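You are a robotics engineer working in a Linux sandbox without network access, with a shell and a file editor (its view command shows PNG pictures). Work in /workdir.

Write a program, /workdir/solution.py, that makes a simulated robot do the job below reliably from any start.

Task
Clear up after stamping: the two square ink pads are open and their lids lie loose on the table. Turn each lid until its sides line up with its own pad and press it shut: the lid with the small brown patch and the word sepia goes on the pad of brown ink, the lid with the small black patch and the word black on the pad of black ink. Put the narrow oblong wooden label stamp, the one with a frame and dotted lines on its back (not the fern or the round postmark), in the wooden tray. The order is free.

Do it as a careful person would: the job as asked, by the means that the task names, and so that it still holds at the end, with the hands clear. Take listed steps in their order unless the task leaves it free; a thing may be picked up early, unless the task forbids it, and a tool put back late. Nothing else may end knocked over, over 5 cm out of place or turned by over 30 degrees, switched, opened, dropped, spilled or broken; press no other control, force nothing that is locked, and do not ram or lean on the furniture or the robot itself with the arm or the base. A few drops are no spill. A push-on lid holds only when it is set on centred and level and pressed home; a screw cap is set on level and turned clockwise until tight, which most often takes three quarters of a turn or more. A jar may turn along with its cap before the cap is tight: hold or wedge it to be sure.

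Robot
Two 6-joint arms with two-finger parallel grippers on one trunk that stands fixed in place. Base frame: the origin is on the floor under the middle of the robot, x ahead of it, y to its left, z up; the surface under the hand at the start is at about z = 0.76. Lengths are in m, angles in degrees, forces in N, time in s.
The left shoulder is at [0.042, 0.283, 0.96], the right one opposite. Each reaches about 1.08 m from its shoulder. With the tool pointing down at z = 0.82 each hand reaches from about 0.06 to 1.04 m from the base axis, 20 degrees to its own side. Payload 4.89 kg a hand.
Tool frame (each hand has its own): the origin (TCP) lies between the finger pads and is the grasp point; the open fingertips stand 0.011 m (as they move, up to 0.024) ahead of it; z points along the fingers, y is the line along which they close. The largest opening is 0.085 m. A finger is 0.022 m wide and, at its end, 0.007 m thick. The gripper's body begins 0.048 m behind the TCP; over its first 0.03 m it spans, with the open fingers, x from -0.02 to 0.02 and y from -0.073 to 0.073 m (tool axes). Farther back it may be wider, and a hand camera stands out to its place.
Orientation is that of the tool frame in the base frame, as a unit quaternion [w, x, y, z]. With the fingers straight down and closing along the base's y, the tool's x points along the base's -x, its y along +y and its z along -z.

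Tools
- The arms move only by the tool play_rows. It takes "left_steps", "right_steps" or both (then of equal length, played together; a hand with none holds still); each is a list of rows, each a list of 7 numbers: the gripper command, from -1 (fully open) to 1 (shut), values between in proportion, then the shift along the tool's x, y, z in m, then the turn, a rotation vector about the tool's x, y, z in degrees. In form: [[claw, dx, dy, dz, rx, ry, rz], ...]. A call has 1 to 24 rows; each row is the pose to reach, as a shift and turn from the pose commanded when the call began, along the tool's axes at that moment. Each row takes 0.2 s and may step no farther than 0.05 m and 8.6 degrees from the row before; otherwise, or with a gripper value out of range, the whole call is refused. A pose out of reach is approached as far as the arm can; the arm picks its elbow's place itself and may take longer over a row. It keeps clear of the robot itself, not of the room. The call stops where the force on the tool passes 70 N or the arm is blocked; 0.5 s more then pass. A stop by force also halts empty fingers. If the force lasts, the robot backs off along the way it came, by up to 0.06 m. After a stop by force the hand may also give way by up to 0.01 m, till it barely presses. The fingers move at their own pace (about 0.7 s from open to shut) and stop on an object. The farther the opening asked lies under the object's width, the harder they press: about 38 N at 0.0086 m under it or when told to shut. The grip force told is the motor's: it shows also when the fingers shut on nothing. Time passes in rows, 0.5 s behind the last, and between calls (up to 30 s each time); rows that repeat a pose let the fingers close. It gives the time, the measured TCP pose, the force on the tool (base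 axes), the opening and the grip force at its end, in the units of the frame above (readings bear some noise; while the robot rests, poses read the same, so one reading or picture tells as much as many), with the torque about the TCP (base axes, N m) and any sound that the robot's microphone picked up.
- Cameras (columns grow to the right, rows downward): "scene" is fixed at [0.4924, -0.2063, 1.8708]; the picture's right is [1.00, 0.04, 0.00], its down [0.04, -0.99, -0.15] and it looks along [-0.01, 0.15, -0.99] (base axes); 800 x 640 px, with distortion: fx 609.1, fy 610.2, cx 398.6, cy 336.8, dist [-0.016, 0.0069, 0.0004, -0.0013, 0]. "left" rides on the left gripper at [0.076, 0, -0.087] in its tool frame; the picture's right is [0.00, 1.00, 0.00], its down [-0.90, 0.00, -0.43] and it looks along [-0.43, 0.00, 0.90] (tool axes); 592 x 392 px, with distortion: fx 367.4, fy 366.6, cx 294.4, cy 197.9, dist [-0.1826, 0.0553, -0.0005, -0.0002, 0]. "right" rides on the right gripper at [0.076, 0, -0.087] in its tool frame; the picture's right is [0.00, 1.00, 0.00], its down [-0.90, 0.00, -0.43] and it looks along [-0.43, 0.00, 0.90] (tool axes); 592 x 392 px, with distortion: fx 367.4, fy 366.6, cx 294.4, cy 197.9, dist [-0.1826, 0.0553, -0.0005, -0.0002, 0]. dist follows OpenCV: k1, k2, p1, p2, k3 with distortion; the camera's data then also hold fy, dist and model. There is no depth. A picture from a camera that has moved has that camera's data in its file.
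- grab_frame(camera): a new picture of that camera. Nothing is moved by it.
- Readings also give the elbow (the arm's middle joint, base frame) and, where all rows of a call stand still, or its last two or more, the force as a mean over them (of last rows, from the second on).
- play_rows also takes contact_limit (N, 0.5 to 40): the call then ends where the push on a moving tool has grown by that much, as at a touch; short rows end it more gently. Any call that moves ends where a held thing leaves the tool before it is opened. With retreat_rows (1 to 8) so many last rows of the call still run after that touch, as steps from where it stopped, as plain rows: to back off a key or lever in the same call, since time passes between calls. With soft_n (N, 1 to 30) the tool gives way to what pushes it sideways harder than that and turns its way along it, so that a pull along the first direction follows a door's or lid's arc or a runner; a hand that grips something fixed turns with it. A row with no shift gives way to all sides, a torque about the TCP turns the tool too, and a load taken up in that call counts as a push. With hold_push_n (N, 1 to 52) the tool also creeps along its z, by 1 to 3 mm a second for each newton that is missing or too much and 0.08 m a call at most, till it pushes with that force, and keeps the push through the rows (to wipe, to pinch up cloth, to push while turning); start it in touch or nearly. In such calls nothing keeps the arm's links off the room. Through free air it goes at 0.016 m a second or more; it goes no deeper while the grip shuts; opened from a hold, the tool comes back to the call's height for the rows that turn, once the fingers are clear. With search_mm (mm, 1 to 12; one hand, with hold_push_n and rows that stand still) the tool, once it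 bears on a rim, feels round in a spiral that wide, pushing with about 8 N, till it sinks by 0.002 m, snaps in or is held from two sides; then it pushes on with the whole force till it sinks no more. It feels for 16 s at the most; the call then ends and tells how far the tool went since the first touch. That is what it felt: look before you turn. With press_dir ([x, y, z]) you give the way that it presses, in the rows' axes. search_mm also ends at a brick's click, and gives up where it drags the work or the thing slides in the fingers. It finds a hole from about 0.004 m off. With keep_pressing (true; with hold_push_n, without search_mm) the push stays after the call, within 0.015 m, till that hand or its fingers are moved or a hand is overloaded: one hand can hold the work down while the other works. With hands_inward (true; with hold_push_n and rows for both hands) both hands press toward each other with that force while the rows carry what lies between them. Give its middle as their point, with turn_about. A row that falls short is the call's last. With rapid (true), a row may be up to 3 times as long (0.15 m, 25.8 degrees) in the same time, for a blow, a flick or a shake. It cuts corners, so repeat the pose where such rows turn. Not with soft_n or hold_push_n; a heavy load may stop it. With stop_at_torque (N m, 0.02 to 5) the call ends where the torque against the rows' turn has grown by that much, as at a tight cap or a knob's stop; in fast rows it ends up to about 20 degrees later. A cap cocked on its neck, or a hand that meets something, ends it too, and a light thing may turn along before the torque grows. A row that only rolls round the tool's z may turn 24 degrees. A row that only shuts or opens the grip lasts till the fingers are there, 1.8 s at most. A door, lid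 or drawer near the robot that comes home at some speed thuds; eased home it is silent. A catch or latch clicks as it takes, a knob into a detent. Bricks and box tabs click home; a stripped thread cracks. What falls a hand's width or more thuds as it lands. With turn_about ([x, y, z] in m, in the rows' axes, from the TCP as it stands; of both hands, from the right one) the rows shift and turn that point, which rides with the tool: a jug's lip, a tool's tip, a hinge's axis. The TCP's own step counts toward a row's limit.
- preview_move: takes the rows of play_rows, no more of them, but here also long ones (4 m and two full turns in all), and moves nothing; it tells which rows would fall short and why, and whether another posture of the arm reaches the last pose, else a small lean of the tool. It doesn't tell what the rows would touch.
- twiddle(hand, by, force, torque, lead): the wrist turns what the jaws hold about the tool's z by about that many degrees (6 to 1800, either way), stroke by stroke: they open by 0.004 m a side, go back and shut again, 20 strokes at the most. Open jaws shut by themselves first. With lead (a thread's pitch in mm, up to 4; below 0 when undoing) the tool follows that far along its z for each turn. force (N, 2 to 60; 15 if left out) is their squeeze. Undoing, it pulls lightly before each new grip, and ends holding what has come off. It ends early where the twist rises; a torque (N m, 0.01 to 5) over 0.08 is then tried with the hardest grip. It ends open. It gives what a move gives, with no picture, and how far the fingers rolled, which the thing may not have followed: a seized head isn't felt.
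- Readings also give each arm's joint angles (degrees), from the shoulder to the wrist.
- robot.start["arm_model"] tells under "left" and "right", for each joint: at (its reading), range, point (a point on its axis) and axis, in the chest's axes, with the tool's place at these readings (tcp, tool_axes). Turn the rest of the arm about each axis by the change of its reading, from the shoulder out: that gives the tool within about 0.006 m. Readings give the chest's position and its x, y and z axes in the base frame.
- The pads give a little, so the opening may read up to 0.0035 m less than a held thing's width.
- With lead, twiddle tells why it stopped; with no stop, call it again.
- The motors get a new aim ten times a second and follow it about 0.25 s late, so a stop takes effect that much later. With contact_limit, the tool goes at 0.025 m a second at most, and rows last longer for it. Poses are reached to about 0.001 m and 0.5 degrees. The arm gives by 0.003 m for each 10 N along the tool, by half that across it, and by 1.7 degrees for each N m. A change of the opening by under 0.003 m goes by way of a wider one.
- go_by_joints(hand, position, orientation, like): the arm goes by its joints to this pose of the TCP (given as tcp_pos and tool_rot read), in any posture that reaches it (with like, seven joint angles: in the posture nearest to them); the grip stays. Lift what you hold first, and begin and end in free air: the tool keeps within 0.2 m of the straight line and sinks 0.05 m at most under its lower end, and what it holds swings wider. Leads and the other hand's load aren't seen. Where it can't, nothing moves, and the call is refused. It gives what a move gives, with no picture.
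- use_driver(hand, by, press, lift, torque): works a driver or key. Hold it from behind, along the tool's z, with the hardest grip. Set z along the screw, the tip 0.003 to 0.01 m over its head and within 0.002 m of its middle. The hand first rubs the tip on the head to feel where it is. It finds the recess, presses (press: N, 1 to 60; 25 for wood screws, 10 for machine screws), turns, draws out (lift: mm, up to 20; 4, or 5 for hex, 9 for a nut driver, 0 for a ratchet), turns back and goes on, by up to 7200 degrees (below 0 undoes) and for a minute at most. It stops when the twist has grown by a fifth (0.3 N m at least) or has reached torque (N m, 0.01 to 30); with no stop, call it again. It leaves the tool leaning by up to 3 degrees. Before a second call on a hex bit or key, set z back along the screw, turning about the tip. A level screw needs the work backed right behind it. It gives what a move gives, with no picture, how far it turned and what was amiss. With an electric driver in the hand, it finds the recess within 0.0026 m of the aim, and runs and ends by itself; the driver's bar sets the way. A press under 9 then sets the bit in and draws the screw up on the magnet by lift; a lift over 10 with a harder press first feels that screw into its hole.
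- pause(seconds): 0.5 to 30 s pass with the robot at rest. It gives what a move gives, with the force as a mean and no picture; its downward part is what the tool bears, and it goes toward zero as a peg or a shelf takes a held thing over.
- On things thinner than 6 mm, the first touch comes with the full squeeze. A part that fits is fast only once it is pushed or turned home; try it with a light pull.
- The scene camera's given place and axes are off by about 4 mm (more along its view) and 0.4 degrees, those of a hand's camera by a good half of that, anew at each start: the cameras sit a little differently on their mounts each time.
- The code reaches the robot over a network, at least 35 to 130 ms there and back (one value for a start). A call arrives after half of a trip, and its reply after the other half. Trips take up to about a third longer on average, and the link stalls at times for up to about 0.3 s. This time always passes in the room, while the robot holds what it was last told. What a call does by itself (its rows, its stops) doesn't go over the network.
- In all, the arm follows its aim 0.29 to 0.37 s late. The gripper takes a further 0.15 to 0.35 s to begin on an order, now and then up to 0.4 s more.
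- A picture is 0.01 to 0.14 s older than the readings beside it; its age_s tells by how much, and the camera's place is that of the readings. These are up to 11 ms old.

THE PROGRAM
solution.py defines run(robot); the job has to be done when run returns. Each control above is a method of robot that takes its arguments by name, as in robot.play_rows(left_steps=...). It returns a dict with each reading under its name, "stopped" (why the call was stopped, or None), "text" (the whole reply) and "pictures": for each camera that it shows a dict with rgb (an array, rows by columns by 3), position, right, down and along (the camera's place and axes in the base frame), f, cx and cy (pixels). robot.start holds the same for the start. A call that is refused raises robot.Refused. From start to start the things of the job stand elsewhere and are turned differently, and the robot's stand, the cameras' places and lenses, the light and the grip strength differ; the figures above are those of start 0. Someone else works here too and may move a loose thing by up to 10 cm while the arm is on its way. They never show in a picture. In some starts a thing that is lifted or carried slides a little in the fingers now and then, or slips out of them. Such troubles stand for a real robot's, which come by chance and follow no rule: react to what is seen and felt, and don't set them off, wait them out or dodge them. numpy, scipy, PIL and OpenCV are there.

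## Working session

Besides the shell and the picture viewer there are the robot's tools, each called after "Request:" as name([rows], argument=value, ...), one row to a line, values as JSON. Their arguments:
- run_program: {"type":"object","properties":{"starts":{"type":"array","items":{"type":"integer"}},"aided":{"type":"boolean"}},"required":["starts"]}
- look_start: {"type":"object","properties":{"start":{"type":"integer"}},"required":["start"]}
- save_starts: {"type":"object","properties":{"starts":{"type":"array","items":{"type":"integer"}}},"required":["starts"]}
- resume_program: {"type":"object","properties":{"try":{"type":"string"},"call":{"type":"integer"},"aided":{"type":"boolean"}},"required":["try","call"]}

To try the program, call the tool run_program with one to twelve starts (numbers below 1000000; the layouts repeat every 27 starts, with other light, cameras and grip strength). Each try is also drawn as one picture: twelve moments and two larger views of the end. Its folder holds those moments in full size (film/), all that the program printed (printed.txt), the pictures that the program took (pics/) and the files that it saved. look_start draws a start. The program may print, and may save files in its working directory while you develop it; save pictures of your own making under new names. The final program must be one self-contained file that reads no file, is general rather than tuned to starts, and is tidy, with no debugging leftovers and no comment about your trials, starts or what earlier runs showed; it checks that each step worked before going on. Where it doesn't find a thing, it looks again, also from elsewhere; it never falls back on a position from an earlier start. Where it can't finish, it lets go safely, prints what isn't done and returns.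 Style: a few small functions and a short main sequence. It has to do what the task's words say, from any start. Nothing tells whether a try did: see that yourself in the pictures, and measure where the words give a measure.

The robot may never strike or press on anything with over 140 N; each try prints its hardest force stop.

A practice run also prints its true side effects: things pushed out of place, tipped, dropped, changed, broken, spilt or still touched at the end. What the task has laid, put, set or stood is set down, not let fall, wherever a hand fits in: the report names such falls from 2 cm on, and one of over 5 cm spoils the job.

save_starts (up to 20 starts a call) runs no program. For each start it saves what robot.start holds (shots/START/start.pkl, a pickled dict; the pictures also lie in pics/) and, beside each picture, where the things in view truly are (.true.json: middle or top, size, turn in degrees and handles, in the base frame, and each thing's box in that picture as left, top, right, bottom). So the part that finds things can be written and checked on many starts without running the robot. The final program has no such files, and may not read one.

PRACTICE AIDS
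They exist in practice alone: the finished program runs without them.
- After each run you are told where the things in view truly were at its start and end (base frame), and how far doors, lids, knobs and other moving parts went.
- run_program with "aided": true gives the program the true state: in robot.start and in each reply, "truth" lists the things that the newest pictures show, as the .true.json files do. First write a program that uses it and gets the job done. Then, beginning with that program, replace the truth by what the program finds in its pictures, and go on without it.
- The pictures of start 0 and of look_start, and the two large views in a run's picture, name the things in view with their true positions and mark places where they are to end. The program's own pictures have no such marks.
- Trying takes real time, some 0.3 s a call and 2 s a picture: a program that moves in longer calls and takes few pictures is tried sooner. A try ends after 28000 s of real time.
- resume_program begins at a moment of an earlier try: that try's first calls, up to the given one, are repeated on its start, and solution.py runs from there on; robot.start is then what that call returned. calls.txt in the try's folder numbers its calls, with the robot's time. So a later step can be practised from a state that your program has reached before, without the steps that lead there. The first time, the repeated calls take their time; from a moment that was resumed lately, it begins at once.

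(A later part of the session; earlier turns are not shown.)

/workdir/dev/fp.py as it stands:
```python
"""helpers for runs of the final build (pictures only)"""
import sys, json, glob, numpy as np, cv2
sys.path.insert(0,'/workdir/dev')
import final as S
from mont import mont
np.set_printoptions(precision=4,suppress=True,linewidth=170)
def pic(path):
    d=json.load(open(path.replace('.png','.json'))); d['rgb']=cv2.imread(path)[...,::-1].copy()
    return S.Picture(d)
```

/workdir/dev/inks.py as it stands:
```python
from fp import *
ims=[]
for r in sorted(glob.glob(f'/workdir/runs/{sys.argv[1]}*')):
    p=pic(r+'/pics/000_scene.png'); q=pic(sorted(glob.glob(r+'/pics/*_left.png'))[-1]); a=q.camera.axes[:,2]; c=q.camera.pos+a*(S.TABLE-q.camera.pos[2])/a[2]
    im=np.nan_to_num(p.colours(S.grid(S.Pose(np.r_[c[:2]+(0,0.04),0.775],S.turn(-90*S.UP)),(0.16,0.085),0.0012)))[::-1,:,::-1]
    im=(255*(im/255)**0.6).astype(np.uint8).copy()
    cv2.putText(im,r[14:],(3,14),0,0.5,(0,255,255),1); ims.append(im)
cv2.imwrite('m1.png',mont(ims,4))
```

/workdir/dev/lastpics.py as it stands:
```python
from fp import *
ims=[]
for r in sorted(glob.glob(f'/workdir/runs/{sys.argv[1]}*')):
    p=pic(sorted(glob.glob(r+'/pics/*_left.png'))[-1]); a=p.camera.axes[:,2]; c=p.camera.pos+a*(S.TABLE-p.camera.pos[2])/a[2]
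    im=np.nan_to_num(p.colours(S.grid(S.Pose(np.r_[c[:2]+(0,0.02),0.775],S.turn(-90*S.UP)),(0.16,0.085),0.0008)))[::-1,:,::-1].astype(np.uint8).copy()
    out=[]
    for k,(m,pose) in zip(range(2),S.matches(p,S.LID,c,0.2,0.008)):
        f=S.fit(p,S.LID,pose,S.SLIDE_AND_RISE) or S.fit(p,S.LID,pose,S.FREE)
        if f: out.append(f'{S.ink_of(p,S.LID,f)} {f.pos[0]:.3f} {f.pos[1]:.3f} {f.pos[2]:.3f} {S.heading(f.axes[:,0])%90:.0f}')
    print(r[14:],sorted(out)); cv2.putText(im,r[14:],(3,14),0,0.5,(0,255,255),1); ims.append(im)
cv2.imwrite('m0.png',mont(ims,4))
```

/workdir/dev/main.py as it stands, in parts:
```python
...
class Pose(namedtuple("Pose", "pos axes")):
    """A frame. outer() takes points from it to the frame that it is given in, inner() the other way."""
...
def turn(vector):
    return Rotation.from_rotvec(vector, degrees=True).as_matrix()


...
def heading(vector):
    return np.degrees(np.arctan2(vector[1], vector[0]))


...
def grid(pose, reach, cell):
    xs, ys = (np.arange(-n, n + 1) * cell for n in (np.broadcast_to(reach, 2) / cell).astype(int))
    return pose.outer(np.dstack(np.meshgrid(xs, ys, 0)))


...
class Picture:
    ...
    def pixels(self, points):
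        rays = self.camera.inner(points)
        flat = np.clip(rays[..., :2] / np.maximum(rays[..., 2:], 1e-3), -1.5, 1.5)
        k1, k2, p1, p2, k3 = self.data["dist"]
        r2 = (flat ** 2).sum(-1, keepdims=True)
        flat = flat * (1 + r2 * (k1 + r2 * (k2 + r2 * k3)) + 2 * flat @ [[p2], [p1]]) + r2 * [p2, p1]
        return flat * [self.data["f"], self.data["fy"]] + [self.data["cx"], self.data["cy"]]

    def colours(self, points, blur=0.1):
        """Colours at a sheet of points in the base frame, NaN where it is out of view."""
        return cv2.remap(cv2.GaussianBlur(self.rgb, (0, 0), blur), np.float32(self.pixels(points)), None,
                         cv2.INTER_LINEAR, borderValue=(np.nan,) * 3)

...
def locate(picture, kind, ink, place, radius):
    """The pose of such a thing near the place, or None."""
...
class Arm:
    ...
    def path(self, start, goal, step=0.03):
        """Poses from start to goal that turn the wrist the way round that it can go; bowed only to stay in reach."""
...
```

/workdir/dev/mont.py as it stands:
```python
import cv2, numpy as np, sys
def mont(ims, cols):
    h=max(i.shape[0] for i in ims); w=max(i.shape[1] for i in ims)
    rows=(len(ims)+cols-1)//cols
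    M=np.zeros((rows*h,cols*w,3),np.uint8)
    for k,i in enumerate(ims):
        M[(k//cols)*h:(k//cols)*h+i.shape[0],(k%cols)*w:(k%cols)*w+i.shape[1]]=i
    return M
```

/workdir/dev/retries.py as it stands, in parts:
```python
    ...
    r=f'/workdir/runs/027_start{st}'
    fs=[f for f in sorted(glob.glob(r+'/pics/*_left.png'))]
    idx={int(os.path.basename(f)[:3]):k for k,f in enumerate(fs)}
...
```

View /workdir/dev/m2.png

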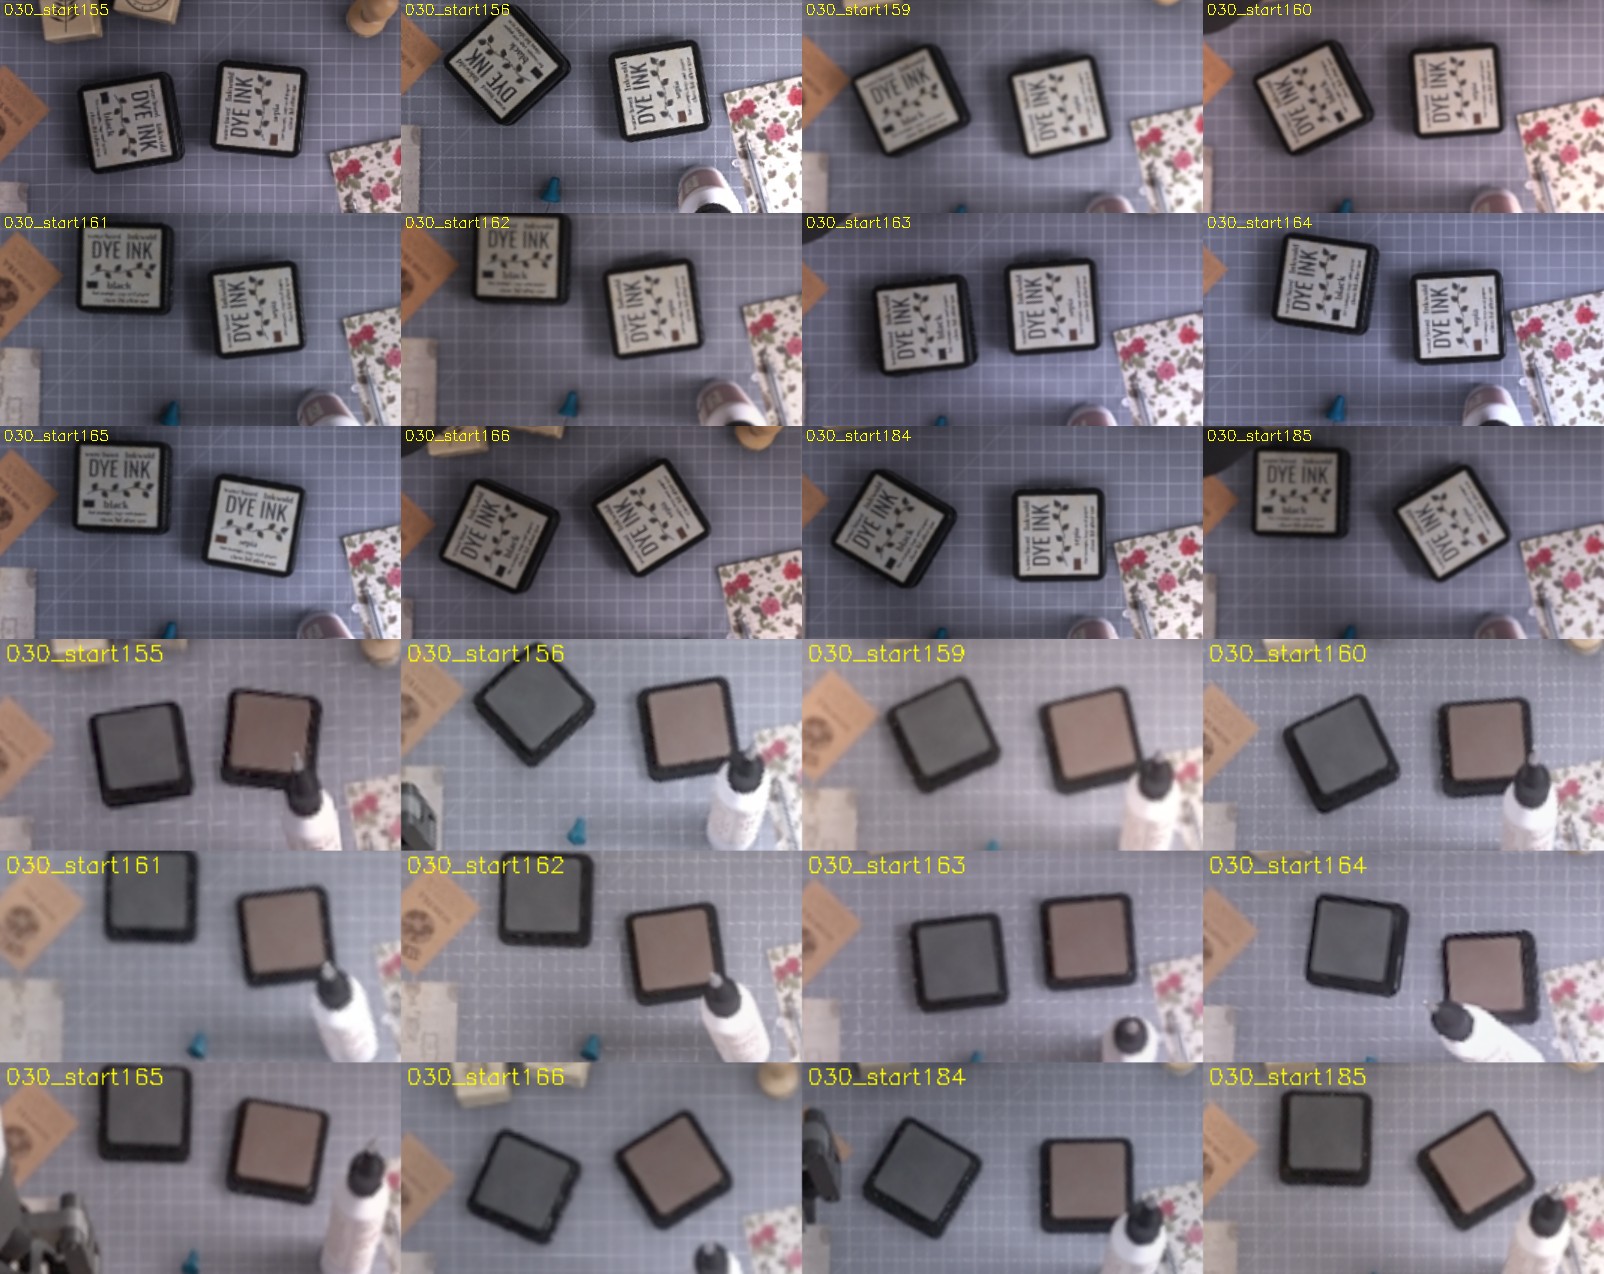

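View /workdir/runs/030_start160/film.png

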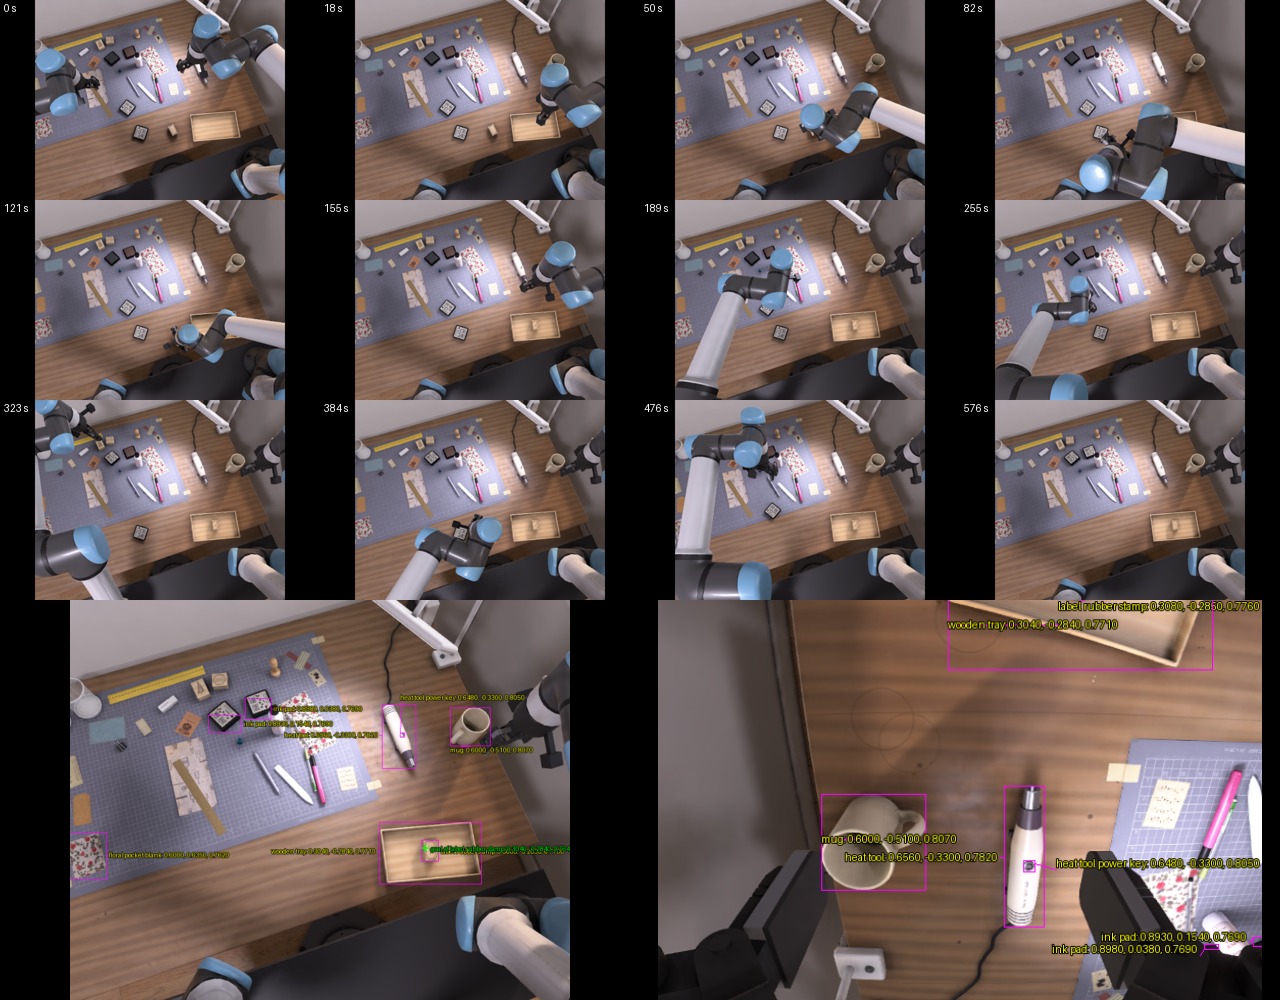

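```bash
cd /workdir/dev; python - <<'E'
from fp import *
import os
r='/workdir/runs/030_start163'
fs=sorted(glob.glob(r+'/pics/*_left.png'))
ims=[]
for f in fs:
    p=pic(f); n=int(os.path.basename(f)[:3])
    if n<100: continue
    c=np.array([0.882,0.092,0.779]); px=p.pixels(c)
    h=p.camera.pos[2]-S.TABLE
    if not(60<px[0]<530 and 40<px[1]<300): continue
    pose=S.locate(p,S.LID,'black',c,0.03)
    pad=S.locate(p,S.PAD,'black',c,0.03)
    print(n,round(h,3),'lid',pose and (pose.pos,round(S.heading(pose.axes[:,0])%90,1),np.degrees(pose.axes[:2,2])),'pad',pad and (pad.pos,round(S.heading(pad.axes[:,0])%90,1)))
    if pose or h<0.25:
        im=np.nan_to_num(p.colours(S.grid(S.Pose(c,S.turn(-90*S.UP)),0.065,0.0004)))[::-1,:,::-1]
        im=(255*(im/255)**0.55).astype(np.uint8).copy(); cv2.putText(im,str(n),(3,14),0,0.5,(0,255,255),1); ims.append(im)
cv2.imwrite('m0.png',mont(ims[:10],5))
E
```

```text
106 0.459 lid None pad (array([0.8809, 0.0936, 0.7745]), np.float64(6.6))
108 0.461 lid None pad (array([0.8805, 0.0932, 0.7745]), np.float64(6.5))
110 0.46 lid None pad (array([0.8808, 0.0941, 0.7745]), np.float64(6.5))
112 0.458 lid None pad (array([0.8803, 0.0941, 0.7745]), np.float64(6.4))
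114 0.46 lid None pad (array([0.8796, 0.0942, 0.7745]), np.float64(6.5))
117 0.461 lid None pad (array([0.8793, 0.0943, 0.7745]), np.float64(6.5))
134 0.159 lid None pad None
137 0.145 lid None pad None
147 0.401 lid (array([0.8824, 0.0929, 0.7854]), np.float64(6.0), array([-0.5087,  0.5328])) pad None
153 0.399 lid (array([0.8823, 0.092 , 0.7859]), np.float64(6.0), array([ 0.3115, -0.3077])) pad None
172 0.459 lid (array([0.8793, 0.0908, 0.7867]), np.float64(6.0), array([0.4685, 0.3477])) pad None
174 0.46 lid (array([0.8804, 0.0907, 0.7865]), np.float64(6.0), array([0.3049, 0.3234])) pad None
176 0.46 lid (array([0.8809, 0.0909, 0.7869]), np.float64(6.0), array([0.4829, 0.3041])) pad None
178 0.461 lid (array([0.8811, 0.0903, 0.788 ]), np.float64(6.0), array([0.7915, 0.989 ])) pad None
180 0.46 lid (array([0.8817, 0.0906, 0.787 ]), np.float64(5.9), array([0.0827, 0.1303])) pad None
210 0.402 lid (array([0.8823, 0.0924, 0.7856]), np.float64(6.0), array([ 0.2404, -0.4841])) pad None
```

View /workdir/dev/m0.png

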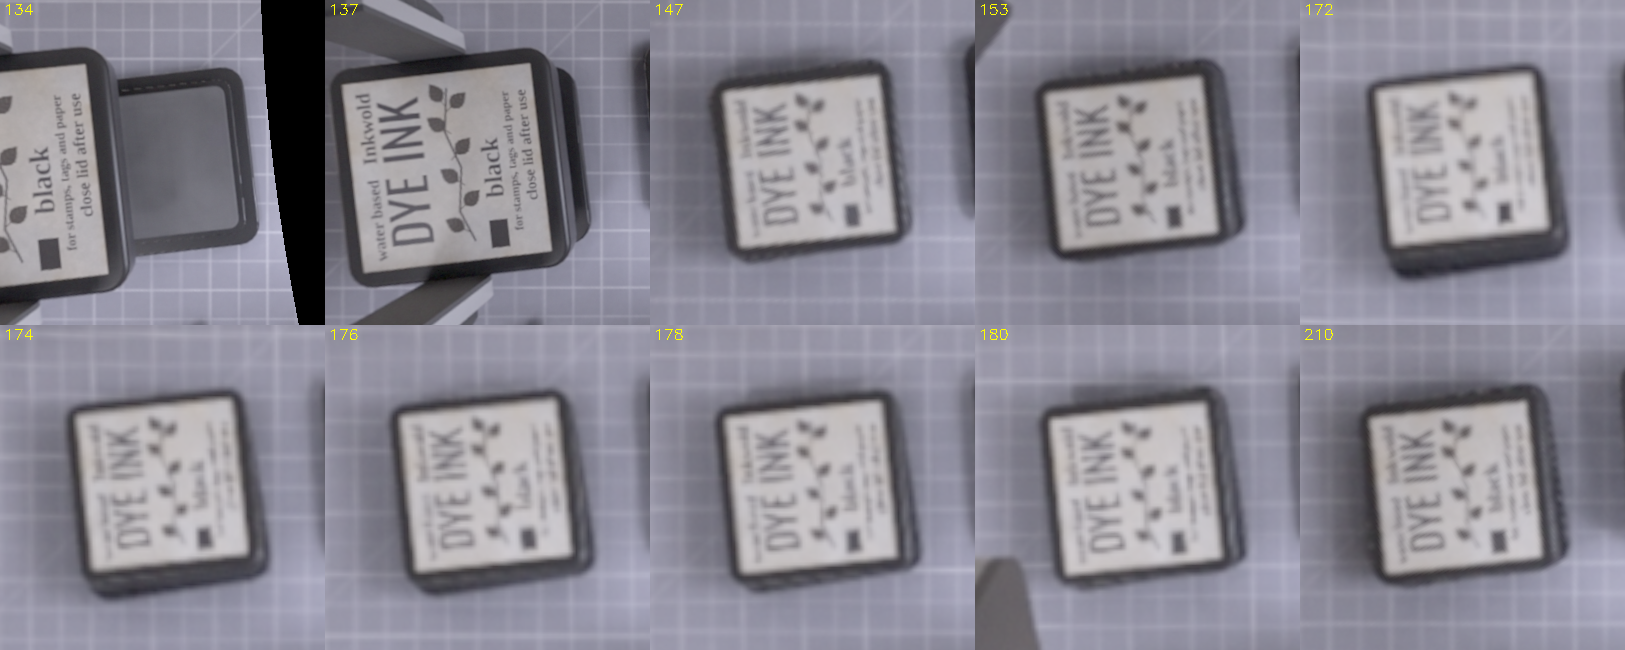

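Request:
run_program(starts=[167,168,169,170,171,172,173,174,175,176,177,178])

```text
start 167: the program ran to its end; ended at 343 s after 180 calls; force stops 0; side effects: none; picture: runs/031_start167/film.png
truly, at the start (base frame, m): label rubber stamp middle [0.422, -0.098, 0.774], turned -42.0 degrees; paper tray top [0.307, -0.37, 0.764], turned -26.0 degrees; ink pad middle [0.869, 0.118, 0.769], turned -92.0 degrees; ink pad middle [0.861, -0.013, 0.769], turned -103.0 degrees; ink pad lid middle [0.51, 0.1, 0.768], turned -55.0 degrees; dotted paper strip middle [0.619, 0.241, 0.763]; scoring stylus middle [0.626, 0.031, 0.767], turned -167.0 degrees; heat tool power key middle [0.598, -0.38, 0.805], slid to -0.0 (shut 0.0, open 0.002); catalogue page middle [0.69, 0.249, 0.763]; glue stopper pin middle [0.737, 0.083, 0.771], turned -102.0 degrees; music paper slip middle [0.535, -0.19, 0.763]; heat tool middle [0.606, -0.38, 0.782], turned 180.0 degrees; bone folder middle [0.564, -0.035, 0.765], turned -155.0 degrees; glue bottle middle [0.75, -0.043, 0.845], turned -90.0 degrees; wooden tray middle [0.307, -0.37, 0.771], turned -26.0 degrees; ink pad lid middle [0.35, 0.07, 0.766], turned -125.0 degrees
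truly, at the end (base frame, m): label rubber stamp middle [0.33, -0.327, 0.776], turned -117.0 degrees; paper tray top [0.307, -0.37, 0.764], turned -26.0 degrees; ink pad middle [0.87, 0.117, 0.769], turned -92.0 degrees; ink pad middle [0.861, -0.014, 0.769], turned -103.0 degrees; punch lever middle [0.519, 0.73, 0.834], turned to -0.0 degrees (shut 0.0, open 17.0); heat tool power key middle [0.598, -0.38, 0.805], slid to -0.0 (shut 0.0, open 0.002); mug middle [0.55, -0.56, 0.807], turned 110.0 degrees; heat tool middle [0.606, -0.38, 0.782], turned 180.0 degrees; floral pocket blank middle [0.55, 0.585, 0.762]; wooden tray middle [0.307, -0.37, 0.771], turned -26.0 degrees; lever tag punch middle [0.545, 0.73, 0.788], turned -90.0 degrees; music paper slip middle [0.535, -0.19, 0.763]; kraft tag middle [0.69, 0.575, 0.763]
truly, parts that move: heat tool power key slides from 0 (shut) to 2 (open) mm: -0 at the start, -0 to -0 on the way, -0 at the end; punch lever turns from 0 (shut) to 17 (open) degrees: -0 at the start, -0 to -0 on the way, -0 at the end

start 168: the program ran to its end; ended at 351 s after 181 calls; force stops 0; side effects: none; picture: runs/031_start168/film.png
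truly, at the start (base frame, m): label rubber stamp middle [0.295, 0.053, 0.772], turned -56.0 degrees; paper tray top [0.374, -0.161, 0.765], turned 149.0 degrees; ink pad middle [0.919, 0.118, 0.769], turned -92.0 degrees; ink pad middle [0.932, -0.005, 0.769], turned -169.0 degrees; music paper slip middle [0.585, -0.19, 0.763]; felt pen middle [0.602, -0.106, 0.77], turned 87.0 degrees; pen cap middle [0.666, -0.11, 0.768], turned 87.0 degrees; mechanical pencil middle [0.648, -0.095, 0.768], turned -5.0 degrees; bone folder middle [0.614, -0.035, 0.765], turned -155.0 degrees; heat tool power key middle [0.648, -0.38, 0.805], slid to -0.0 (shut 0.0, open 0.002); clear ballpoint pen middle [0.773, -0.098, 0.766], turned 15.0 degrees; glue bottle middle [0.8, -0.043, 0.845], turned -90.0 degrees; rose patterned paper middle [0.791, -0.132, 0.763]; ink pad lid middle [0.56, 0.1, 0.768], turned -55.0 degrees; dotted paper strip middle [0.669, 0.241, 0.763]; heat tool middle [0.656, -0.38, 0.782], turned 180.0 degrees
truly, at the end (base frame, m): label rubber stamp middle [0.377, -0.161, 0.778], turned -120.0 degrees; paper tray top [0.374, -0.161, 0.765], turned 149.0 degrees; ink pad middle [0.918, 0.117, 0.769], turned -92.0 degrees; ink pad middle [0.933, -0.005, 0.769], turned -169.0 degrees; punch lever middle [0.569, 0.73, 0.834], turned to -0.0 degrees (shut 0.0, open 17.0); heat tool power key middle [0.648, -0.38, 0.805], slid to -0.0 (shut 0.0, open 0.002); mug middle [0.6, -0.56, 0.807], turned 110.0 degrees; heat tool middle [0.656, -0.38, 0.782], turned 180.0 degrees; floral pocket blank middle [0.6, 0.585, 0.762]; lever tag punch middle [0.595, 0.73, 0.788], turned -90.0 degrees; wooden tray middle [0.374, -0.161, 0.772], turned 149.0 degrees; music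 paper slip middle [0.585, -0.19, 0.763]
truly, parts that move: heat tool power key slides from 0 (shut) to 2 (open) mm: -0 at the start, -0 to -0 on the way, -0 at the end; punch lever turns from 0 (shut) to 17 (open) degrees: -0 at the start, -0 to -0 on the way, -0 at the end

start 169: the program ran to its end; ended at 342 s after 185 calls; force stops 0; side effects: none; picture: runs/031_start169/film.png
truly, at the start (base frame, m): label rubber stamp middle [0.341, 0.068, 0.772], turned 7.0 degrees; paper tray top [0.366, -0.296, 0.764], turned -105.0 degrees; ink pad middle [0.912, 0.188, 0.769], turned -173.0 degrees; ink pad middle [0.898, 0.088, 0.769], turned -85.0 degrees; heat tool power key middle [0.648, -0.28, 0.805], slid to -0.0 (shut 0.0, open 0.002); ink pad lid middle [0.56, 0.2, 0.768], turned -55.0 degrees; heat tool middle [0.656, -0.28, 0.782], turned 180.0 degrees; ink pad lid middle [0.4, 0.17, 0.766], turned -125.0 degrees; dotted paper strip middle [0.669, 0.341, 0.763]; scoring stylus middle [0.676, 0.131, 0.767], turned -167.0 degrees; music paper slip middle [0.585, -0.09, 0.763]; bone folder middle [0.614, 0.065, 0.765], turned -155.0 degrees; pen cap middle [0.666, -0.01, 0.768], turned 87.0 degrees; catalogue page middle [0.741, 0.349, 0.763]; felt pen middle [0.602, -0.006, 0.77], turned 87.0 degrees; mechanical pencil middle [0.649, 0.005, 0.768], turned -5.0 degrees
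truly, at the end (base frame, m): label rubber stamp middle [0.371, -0.295, 0.776], turned 165.0 degrees; paper tray top [0.366, -0.296, 0.764], turned -105.0 degrees; ink pad middle [0.913, 0.188, 0.769], turned -173.0 degrees; ink pad middle [0.898, 0.088, 0.769], turned -85.0 degrees; mug middle [0.6, -0.46, 0.807], turned 110.0 degrees; wooden tray middle [0.366, -0.296, 0.771], turned -105.0 degrees; heat tool power key middle [0.648, -0.28, 0.805], slid to -0.0 (shut 0.0, open 0.002); punch lever middle [0.569, 0.83, 0.834], turned to -0.0 degrees (shut 0.0, open 17.0); floral pocket blank middle [0.6, 0.685, 0.762]; heat tool middle [0.656, -0.28, 0.782], turned 180.0 degrees
truly, parts that move: heat tool power key slides from 0 (shut) to 2 (open) mm: -0 at the start, -0 to -0 on the way, -0 at the end; punch lever turns from 0 (shut) to 17 (open) degrees: -0 at the start, -0 to -0 on the way, -0 at the end

start 170: the program ran to its end; ended at 348 s after 184 calls; force stops 0; side effects: none; picture: runs/031_start170/film.png
truly, at the start (base frame, m): label rubber stamp middle [0.421, 0.013, 0.772], turned -43.0 degrees; paper tray top [0.341, -0.35, 0.764], turned -8.0 degrees; ink pad middle [0.919, 0.168, 0.769], turned -92.0 degrees; ink pad middle [0.898, 0.038, 0.769], turned -85.0 degrees; dotted paper strip middle [0.669, 0.291, 0.763]; catalogue page middle [0.741, 0.299, 0.763]; ink pad lid middle [0.56, 0.15, 0.768], turned -55.0 degrees; heat tool power key middle [0.648, -0.33, 0.805], slid to -0.0 (shut 0.0, open 0.002); scoring stylus middle [0.676, 0.081, 0.767], turned -167.0 degrees; glue stopper pin middle [0.787, 0.133, 0.771], turned -102.0 degrees; music paper slip middle [0.585, -0.14, 0.763]; heat tool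 middle [0.656, -0.33, 0.782], turned 180.0 degrees; bone folder middle [0.614, 0.015, 0.765], turned -155.0 degrees; wooden tray middle [0.341, -0.35, 0.771], turned -8.0 degrees; felt pen middle [0.602, -0.056, 0.77], turned 87.0 degrees; glue bottle middle [0.8, 0.007, 0.845], turned -90.0 degrees
truly, at the end (base frame, m): label rubber stamp middle [0.352, -0.302, 0.776], turned 171.0 degrees; paper tray top [0.341, -0.35, 0.764], turned -8.0 degrees; ink pad middle [0.919, 0.168, 0.769], turned -92.0 degrees; ink pad middle [0.898, 0.038, 0.769], turned -85.0 degrees; mug middle [0.6, -0.51, 0.807], turned 110.0 degrees; wooden tray middle [0.341, -0.35, 0.771], turned -8.0 degrees; punch lever middle [0.569, 0.78, 0.834], turned to -0.0 degrees (shut 0.0, open 17.0); heat tool power key middle [0.648, -0.33, 0.805], slid to -0.0 (shut 0.0, open 0.002); floral pocket blank middle [0.6, 0.635, 0.762]; heat tool middle [0.656, -0.33, 0.782], turned 180.0 degrees; lever tag punch middle [0.595, 0.78, 0.788], turned -90.0 degrees
truly, parts that move: heat tool power key slides from 0 (shut) to 2 (open) mm: -0 at the start, -0 to -0 on the way, -0 at the end; punch lever turns from 0 (shut) to 17 (open) degrees: -0 at the start, -0 to -0 on the way, -0 at the end

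start 171: the program ran to its end; ended at 324 s after 177 calls; force stops 0; side effects: none; picture: runs/031_start171/film.png
truly, at the start (base frame, m): label rubber stamp middle [0.256, -0.082, 0.772], turned -174.0 degrees; paper tray top [0.374, -0.306, 0.764], turned 146.0 degrees; ink pad middle [0.88, 0.216, 0.769], turned 92.0 degrees; ink pad middle [0.898, 0.088, 0.769], turned -85.0 degrees; ink pad lid middle [0.56, 0.2, 0.768], turned -55.0 degrees; dotted paper strip middle [0.669, 0.341, 0.763]; scoring stylus middle [0.676, 0.131, 0.767], turned -167.0 degrees; ink pad lid middle [0.4, 0.17, 0.766], turned -125.0 degrees; bone folder middle [0.614, 0.065, 0.765], turned -155.0 degrees; heat tool power key middle [0.648, -0.28, 0.805], slid to -0.0 (shut 0.0, open 0.002); catalogue page middle [0.741, 0.349, 0.763]; music paper slip middle [0.585, -0.09, 0.763]; glue stopper pin middle [0.787, 0.183, 0.771], turned -102.0 degrees; felt pen middle [0.602, -0.006, 0.77], turned 87.0 degrees; heat tool middle [0.656, -0.28, 0.782], turned 180.0 degrees; mechanical pencil middle [0.649, 0.005, 0.768], turned -5.0 degrees
truly, at the end (base frame, m): label rubber stamp middle [0.377, -0.306, 0.776], turned -123.0 degrees; paper tray top [0.374, -0.306, 0.764], turned 146.0 degrees; ink pad middle [0.88, 0.215, 0.769], turned 92.0 degrees; ink pad middle [0.896, 0.089, 0.769], turned -85.0 degrees; mug middle [0.6, -0.46, 0.807], turned 110.0 degrees; wooden tray middle [0.374, -0.306, 0.771], turned 146.0 degrees; heat tool power key middle [0.648, -0.28, 0.805], slid to -0.0 (shut 0.0, open 0.002); floral pocket blank middle [0.6, 0.685, 0.762]; heat tool middle [0.656, -0.28, 0.782], turned 180.0 degrees
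truly, parts that move: heat tool power key slides from 0 (shut) to 2 (open) mm: -0 at the start, -0 to -0 on the way, -0 at the end

start 172: the program ran to its end; ended at 410 s after 224 calls; force stops 0; side effects: none; picture: runs/031_start172/film.png
truly, at the start (base frame, m): label rubber stamp middle [0.221, 0.057, 0.772], turned -116.0 degrees; paper tray top [0.29, -0.326, 0.764], turned -174.0 degrees; ink pad middle [0.869, 0.218, 0.769], turned -92.0 degrees; ink pad middle [0.883, 0.098, 0.769], turned 73.0 degrees; heat tool power key middle [0.598, -0.28, 0.805], slid to -0.0 (shut 0.0, open 0.002); dotted paper strip middle [0.619, 0.341, 0.763]; music paper slip middle [0.535, -0.09, 0.763]; heat tool middle [0.606, -0.28, 0.782], turned 180.0 degrees; catalogue page middle [0.691, 0.349, 0.763]; felt pen middle [0.552, -0.006, 0.77], turned 87.0 degrees; ink pad lid middle [0.51, 0.2, 0.768], turned -55.0 degrees; pen cap middle [0.616, -0.01, 0.768], turned 87.0 degrees; mechanical pencil middle [0.599, 0.005, 0.768], turned -5.0 degrees; scoring stylus middle [0.626, 0.131, 0.767], turned -167.0 degrees; glue stopper pin middle [0.737, 0.183, 0.771], turned -102.0 degrees; bone folder middle [0.564, 0.065, 0.765], turned -155.0 degrees
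truly, at the end (base frame, m): label rubber stamp middle [0.287, -0.275, 0.776], turned 6.0 degrees; paper tray top [0.29, -0.326, 0.764], turned -174.0 degrees; ink pad middle [0.869, 0.216, 0.769], turned -92.0 degrees; ink pad middle [0.883, 0.098, 0.769], turned 73.0 degrees; mug middle [0.55, -0.46, 0.807], turned 110.0 degrees; heat tool power key middle [0.598, -0.28, 0.805], slid to -0.0 (shut 0.0, open 0.002); floral pocket blank middle [0.55, 0.685, 0.762]; punch lever middle [0.519, 0.83, 0.834], turned to -0.0 degrees (shut 0.0, open 17.0); wooden tray middle [0.29, -0.326, 0.771], turned -174.0 degrees; heat tool middle [0.606, -0.28, 0.782], turned 180.0 degrees; lever tag punch middle [0.545, 0.83, 0.788], turned -90.0 degrees; kraft tag middle [0.69, 0.675, 0.763]
truly, parts that move: heat tool power key slides from 0 (shut) to 2 (open) mm: -0 at the start, -0 to -0 on the way, -0 at the end; punch lever turns from 0 (shut) to 17 (open) degrees: -0 at the start, -0 to -0 on the way, -0 at the end
Trouble with putting the label stamp in the tray: the label stamp has been moved.

start 173: the program ran to its end; ended at 349 s after 184 calls; force stops 0; side effects: none; picture: runs/031_start173/film.png
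truly, at the start (base frame, m): label rubber stamp middle [0.251, 0.02, 0.772], turned 26.0 degrees; paper tray top [0.379, -0.324, 0.765], turned 4.0 degrees; ink pad middle [0.846, 0.121, 0.769], turned -4.0 degrees; ink pad middle [0.844, 0.006, 0.769], turned 101.0 degrees; music paper slip middle [0.535, -0.19, 0.763]; felt pen middle [0.552, -0.106, 0.77], turned 87.0 degrees; dotted paper strip middle [0.619, 0.241, 0.763]; catalogue page middle [0.691, 0.249, 0.763]; mechanical pencil middle [0.598, -0.095, 0.768], turned -5.0 degrees; pen cap middle [0.616, -0.11, 0.768], turned 87.0 degrees; bone folder middle [0.564, -0.035, 0.765], turned -155.0 degrees; heat tool power key middle [0.598, -0.38, 0.805], slid to -0.0 (shut 0.0, open 0.002); heat tool middle [0.606, -0.38, 0.782], turned 180.0 degrees; clear ballpoint pen middle [0.723, -0.098, 0.766], turned 15.0 degrees; wooden tray middle [0.379, -0.324, 0.772], turned 4.0 degrees; glue bottle middle [0.75, -0.043, 0.845], turned -90.0 degrees
truly, at the end (base frame, m): label rubber stamp middle [0.379, -0.325, 0.778], turned 3.0 degrees; paper tray top [0.379, -0.324, 0.765], turned 4.0 degrees; ink pad middle [0.846, 0.12, 0.769], turned -3.0 degrees; ink pad middle [0.845, 0.005, 0.769], turned 101.0 degrees; punch lever middle [0.519, 0.73, 0.834], turned to -0.0 degrees (shut 0.0, open 17.0); heat tool power key middle [0.598, -0.38, 0.805], slid to -0.0 (shut 0.0, open 0.002); mug middle [0.55, -0.56, 0.807], turned 110.0 degrees; wooden tray middle [0.379, -0.324, 0.772], turned 4.0 degrees; floral pocket blank middle [0.55, 0.585, 0.762]; heat tool middle [0.606, -0.38, 0.782], turned 180.0 degrees; lever tag punch middle [0.545, 0.73, 0.788], turned -90.0 degrees; music paper slip middle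 [0.535, -0.19, 0.763]; kraft tag middle [0.69, 0.575, 0.763]
truly, parts that move: heat tool power key slides from 0 (shut) to 2 (open) mm: -0 at the start, -0 to -0 on the way, -0 at the end; punch lever turns from 0 (shut) to 17 (open) degrees: -0 at the start, -0 to -0 on the way, -0 at the end

start 174: the program ran to its end; ended at 332 s after 181 calls; force stops 0; side effects: none; picture: runs/031_start174/film.png
truly, at the start (base frame, m): label rubber stamp middle [0.253, -0.263, 0.772], turned 129.0 degrees; paper tray top [0.416, -0.439, 0.764], turned -9.0 degrees; ink pad middle [0.884, 0.116, 0.769], turned -66.0 degrees; ink pad middle [0.898, -0.011, 0.769], turned -85.0 degrees; dotted paper strip middle [0.669, 0.241, 0.763]; ink pad lid middle [0.56, 0.1, 0.768], turned -55.0 degrees; catalogue page middle [0.74, 0.249, 0.763]; heat tool power key middle [0.648, -0.38, 0.805], slid to -0.0 (shut 0.0, open 0.002); scoring stylus middle [0.676, 0.031, 0.767], turned -167.0 degrees; heat tool middle [0.656, -0.38, 0.782], turned 180.0 degrees; glue stopper pin middle [0.787, 0.083, 0.771], turned -102.0 degrees; bone folder middle [0.614, -0.035, 0.765], turned -155.0 degrees; glue bottle middle [0.8, -0.043, 0.845], turned -90.0 degrees; mug middle [0.6, -0.56, 0.807], turned 110.0 degrees; ink pad lid middle [0.4, 0.07, 0.766], turned -125.0 degrees; music paper slip middle [0.585, -0.19, 0.763]
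truly, at the end (base frame, m): label rubber stamp middle [0.417, -0.433, 0.776], turned 171.0 degrees; paper tray top [0.416, -0.439, 0.764], turned -9.0 degrees; ink pad middle [0.884, 0.115, 0.769], turned -66.0 degrees; ink pad middle [0.898, -0.013, 0.769], turned -85.0 degrees; wooden tray middle [0.416, -0.439, 0.771], turned -9.0 degrees; punch lever middle [0.569, 0.73, 0.834], turned to -0.0 degrees (shut 0.0, open 17.0); heat tool power key middle [0.648, -0.38, 0.805], slid to -0.0 (shut 0.0, open 0.002); mug middle [0.6, -0.56, 0.807], turned 110.0 degrees; floral pocket blank middle [0.6, 0.585, 0.762]; heat tool middle [0.656, -0.38, 0.782], turned 180.0 degrees; lever tag punch middle [0.595, 0.73, 0.788], turned -90.0 degrees; music paper slip middle [0.585, -0.19, 0.763]
truly, parts that move: heat tool power key slides from 0 (shut) to 2 (open) mm: -0 at the start, -0 to -0 on the way, -0 at the end; punch lever turns from 0 (shut) to 17 (open) degrees: -0 at the start, -0 to -0 on the way, -0 at the end

start 175: the program ran to its end; ended at 339 s after 184 calls; force stops 0; side effects: none; picture: runs/031_start175/film.png
truly, at the start (base frame, m): label rubber stamp middle [0.289, 0.047, 0.772], turned 77.0 degrees; paper tray top [0.358, -0.229, 0.765], turned 80.0 degrees; ink pad middle [0.879, 0.103, 0.769], turned 156.0 degrees; ink pad middle [0.898, -0.012, 0.769], turned -85.0 degrees; heat tool power key middle [0.648, -0.38, 0.805], slid to -0.0 (shut 0.0, open 0.002); heat tool middle [0.656, -0.38, 0.782], turned 180.0 degrees; music paper slip middle [0.585, -0.19, 0.763]; dotted paper strip middle [0.669, 0.241, 0.763]; pen cap middle [0.666, -0.11, 0.768], turned 87.0 degrees; rose patterned paper middle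 [0.791, -0.132, 0.763]; ink pad lid middle [0.56, 0.1, 0.768], turned -55.0 degrees; clear ballpoint pen middle [0.773, -0.098, 0.766], turned 15.0 degrees; mechanical pencil middle [0.648, -0.095, 0.768], turned -5.0 degrees; felt pen middle [0.602, -0.106, 0.77], turned 87.0 degrees; mug middle [0.6, -0.56, 0.807], turned 110.0 degrees; glue bottle middle [0.8, -0.043, 0.845], turned -90.0 degrees
truly, at the end (base frame, m): label rubber stamp middle [0.365, -0.23, 0.778], turned 171.0 degrees; paper tray top [0.358, -0.229, 0.765], turned 80.0 degrees; ink pad middle [0.88, 0.102, 0.769], turned 154.0 degrees; ink pad middle [0.899, -0.013, 0.769], turned -85.0 degrees; heat tool power key middle [0.648, -0.38, 0.805], slid to -0.0 (shut 0.0, open 0.002); mug middle [0.6, -0.56, 0.807], turned 110.0 degrees; floral pocket blank middle [0.6, 0.585, 0.762]; heat tool middle [0.656, -0.38, 0.782], turned 180.0 degrees; wooden tray middle [0.358, -0.229, 0.772], turned 80.0 degrees; lever tag punch middle [0.595, 0.73, 0.788], turned -90.0 degrees; music paper slip middle [0.585, -0.19, 0.763]
truly, parts that move: heat tool power key slides from 0 (shut) to 2 (open) mm: -0 at the start, -0 to -0 on the way, -0 at the end

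start 176: the program ran to its end; ended at 399 s after 213 calls; force stops 0; side effects: none; picture: runs/031_start176/film.png
truly, at the start (base frame, m): label rubber stamp middle [0.21, -0.022, 0.772], turned -31.0 degrees; paper tray top [0.319, -0.258, 0.764], turned 101.0 degrees; ink pad middle [0.837, 0.193, 0.769], turned 64.0 degrees; ink pad middle [0.848, 0.088, 0.769], turned -85.0 degrees; catalogue page middle [0.691, 0.349, 0.763]; dotted paper strip middle [0.619, 0.341, 0.763]; glue stopper pin middle [0.737, 0.183, 0.771], turned -102.0 degrees; heat tool power key middle [0.598, -0.28, 0.805], slid to -0.0 (shut 0.0, open 0.002); kraft trade card middle [0.854, 0.317, 0.763]; music paper slip middle [0.535, -0.09, 0.763]; heat tool middle [0.606, -0.28, 0.782], turned 180.0 degrees; scoring stylus middle [0.626, 0.131, 0.767], turned -167.0 degrees; ink pad lid middle [0.51, 0.2, 0.768], turned -55.0 degrees; pen cap middle [0.616, -0.01, 0.768], turned 87.0 degrees; felt pen middle [0.552, -0.006, 0.77], turned 87.0 degrees; mechanical pencil middle [0.599, 0.005, 0.768], turned -5.0 degrees
truly, at the end (base frame, m): label rubber stamp middle [0.315, -0.258, 0.776], turned 12.0 degrees; paper tray top [0.319, -0.258, 0.764], turned 101.0 degrees; ink pad middle [0.838, 0.192, 0.769], turned 64.0 degrees; ink pad middle [0.85, 0.087, 0.769], turned -85.0 degrees; mug middle [0.55, -0.46, 0.807], turned 110.0 degrees; heat tool power key middle [0.598, -0.28, 0.805], slid to -0.0 (shut 0.0, open 0.002); floral pocket blank middle [0.55, 0.685, 0.762]; heat tool middle [0.606, -0.28, 0.782], turned 180.0 degrees; wooden tray middle [0.319, -0.258, 0.771], turned 101.0 degrees; lever tag punch middle [0.545, 0.83, 0.788],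 turned -90.0 degrees; kraft tag middle [0.69, 0.675, 0.763]
truly, parts that move: heat tool power key slides from 0 (shut) to 2 (open) mm: -0 at the start, -0 to -0 on the way, -0 at the end
Trouble with putting the label stamp in the tray: it slipped out of the fingers.

start 177: the program ran to its end; ended at 331 s after 180 calls; force stops 0; side effects: none; picture: runs/031_start177/film.png
truly, at the start (base frame, m): label rubber stamp middle [0.272, -0.048, 0.772], turned 147.0 degrees; paper tray top [0.367, -0.279, 0.764], turned -118.0 degrees; ink pad middle [0.919, 0.168, 0.769], turned -92.0 degrees; ink pad middle [0.906, 0.066, 0.769], turned -82.0 degrees; dotted paper strip middle [0.669, 0.291, 0.763]; catalogue page middle [0.741, 0.299, 0.763]; ink pad lid middle [0.56, 0.15, 0.768], turned -55.0 degrees; music paper slip middle [0.585, -0.14, 0.763]; heat tool power key middle [0.648, -0.33, 0.805], slid to -0.0 (shut 0.0, open 0.002); felt pen middle [0.602, -0.056, 0.77], turned 87.0 degrees; pen cap middle [0.666, -0.06, 0.768], turned 87.0 degrees; mechanical pencil middle [0.649, -0.045, 0.768], turned -5.0 degrees; scoring stylus middle [0.676, 0.081, 0.767], turned -167.0 degrees; heat tool middle [0.656, -0.33, 0.782], turned 180.0 degrees; glue stopper pin middle [0.787, 0.133, 0.771], turned -102.0 degrees; bone folder middle [0.614, 0.015, 0.765], turned -155.0 degrees
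truly, at the end (base frame, m): label rubber stamp middle [0.362, -0.28, 0.776], turned 153.0 degrees; paper tray top [0.367, -0.279, 0.764], turned -118.0 degrees; ink pad middle [0.918, 0.168, 0.769], turned -92.0 degrees; ink pad middle [0.907, 0.066, 0.769], turned -82.0 degrees; mug middle [0.6, -0.51, 0.807], turned 110.0 degrees; punch lever middle [0.569, 0.78, 0.834], turned to -0.0 degrees (shut 0.0, open 17.0); heat tool power key middle [0.648, -0.33, 0.805], slid to -0.0 (shut 0.0, open 0.002); wooden tray middle [0.367, -0.279, 0.771], turned -118.0 degrees; floral pocket blank middle [0.6, 0.635, 0.762]; heat tool middle [0.656, -0.33, 0.782], turned 180.0 degrees; lever tag punch middle [0.595, 0.78, 0.788], turned -90.0 degrees
truly, parts that move: heat tool power key slides from 0 (shut) to 2 (open) mm: -0 at the start, -0 to -0 on the way, -0 at the end; punch lever turns from 0 (shut) to 17 (open) degrees: -0 at the start, -0 to -0 on the way, -0 at the end

start 178: the program ran to its end; ended at 390 s after 215 calls; force stops 0; side effects: none; picture: runs/031_start178/film.png
truly, at the start (base frame, m): label rubber stamp middle [0.332, -0.008, 0.772], turned -127.0 degrees; paper tray top [0.363, -0.186, 0.764], turned 99.0 degrees; ink pad middle [0.919, 0.218, 0.769], turned -92.0 degrees; ink pad middle [0.907, 0.104, 0.769], turned 58.0 degrees; heat tool power key middle [0.648, -0.28, 0.805], slid to -0.0 (shut 0.0, open 0.002); heat tool middle [0.656, -0.28, 0.782], turned 180.0 degrees; ink pad lid middle [0.56, 0.2, 0.768], turned -55.0 degrees; music paper slip middle [0.585, -0.09, 0.763]; dotted paper strip middle [0.669, 0.341, 0.763]; pen cap middle [0.666, -0.01, 0.768], turned 87.0 degrees; ink pad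 lid middle [0.4, 0.17, 0.766], turned -125.0 degrees; rose patterned paper middle [0.791, -0.032, 0.763]; mug middle [0.6, -0.46, 0.807], turned 110.0 degrees; mechanical pencil middle [0.649, 0.005, 0.768], turned -5.0 degrees; felt pen middle [0.602, -0.006, 0.77], turned 87.0 degrees; clear ballpoint pen middle [0.773, 0.002, 0.766], turned 15.0 degrees
truly, at the end (base frame, m): label rubber stamp middle [0.365, -0.184, 0.776], turned -171.0 degrees; paper tray top [0.363, -0.186, 0.764], turned 99.0 degrees; ink pad middle [0.919, 0.212, 0.769], turned -91.0 degrees; ink pad middle [0.909, 0.104, 0.769], turned 58.0 degrees; mug middle [0.6, -0.46, 0.807], turned 110.0 degrees; heat tool power key middle [0.648, -0.28, 0.805], slid to -0.0 (shut 0.0, open 0.002); punch lever middle [0.569, 0.83, 0.834], turned to -0.0 degrees (shut 0.0, open 17.0); floral pocket blank middle [0.6, 0.685, 0.762]; heat tool middle [0.656, -0.28, 0.782], turned 180.0 degrees; wooden tray middle [0.363, -0.186, 0.771], turned 99.0 degrees
truly, parts that move: heat tool power key slides from 0 (shut) to 2 (open) mm: -0 at the start, -0 to -0 on the way, -0 at the end; punch lever turns from 0 (shut) to 17 (open) degrees: -0 at the start, -0 to -0 on the way, -0 at the end
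Trouble with shutting the pad of black ink: it slipped out of the fingers.
Trouble with shutting the pad of brown ink: it slipped out of the fingers.
```

```bash
cd /workdir/dev; python lastpics.py 031; python inks.py 031; python - <<'E'
import cv2,numpy as np
a,b=cv2.imread('m0.png'),cv2.imread('m1.png')
b=cv2.resize(b,(a.shape[1],int(b.shape[0]*a.shape[1]/b.shape[1])))
cv2.imwrite('m2.png',np.vstack([a,b]))
E
cd ..; grep -l "Not done" runs/03[01]_*/printed.txt; cmp solution.py runs/031_start178/solution.py && cmp solution.py runs/030_start155/solution.py && echo same; grep -nE "open\(|imwrite|truth|pickle|log\(\"" solution.py
```

```text
031_start167 ['black 0.873 0.118 0.781 88', 'brown 0.865 -0.012 0.780 76']
031_start168 ['black 0.921 0.118 0.780 89', 'brown 0.937 -0.004 0.781 11']
031_start169 ['black 0.914 0.189 0.782 7', 'brown 0.900 0.089 0.782 5']
031_start170 ['black 0.918 0.166 0.782 88', 'brown 0.896 0.036 0.781 5']
031_start171 ['black 0.881 0.219 0.778 2', 'brown 0.898 0.093 0.777 5']
031_start172 ['black 0.869 0.215 0.780 88', 'brown 0.883 0.096 0.780 73']
031_start173 ['black 0.846 0.119 0.778 87', 'brown 0.845 0.003 0.778 11']
031_start174 ['black 0.885 0.113 0.777 24', 'brown 0.898 -0.015 0.777 4']
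031_start175 ['black 0.881 0.102 0.787 66', 'brown 0.900 -0.011 0.786 5']
031_start176 ['black 0.840 0.191 0.785 64', 'brown 0.851 0.087 0.784 5']
031_start177 ['black 0.920 0.170 0.780 88', 'brown 0.909 0.068 0.779 8']
031_start178 ['black 0.920 0.212 0.783 89', 'brown 0.910 0.103 0.783 58']
same
```

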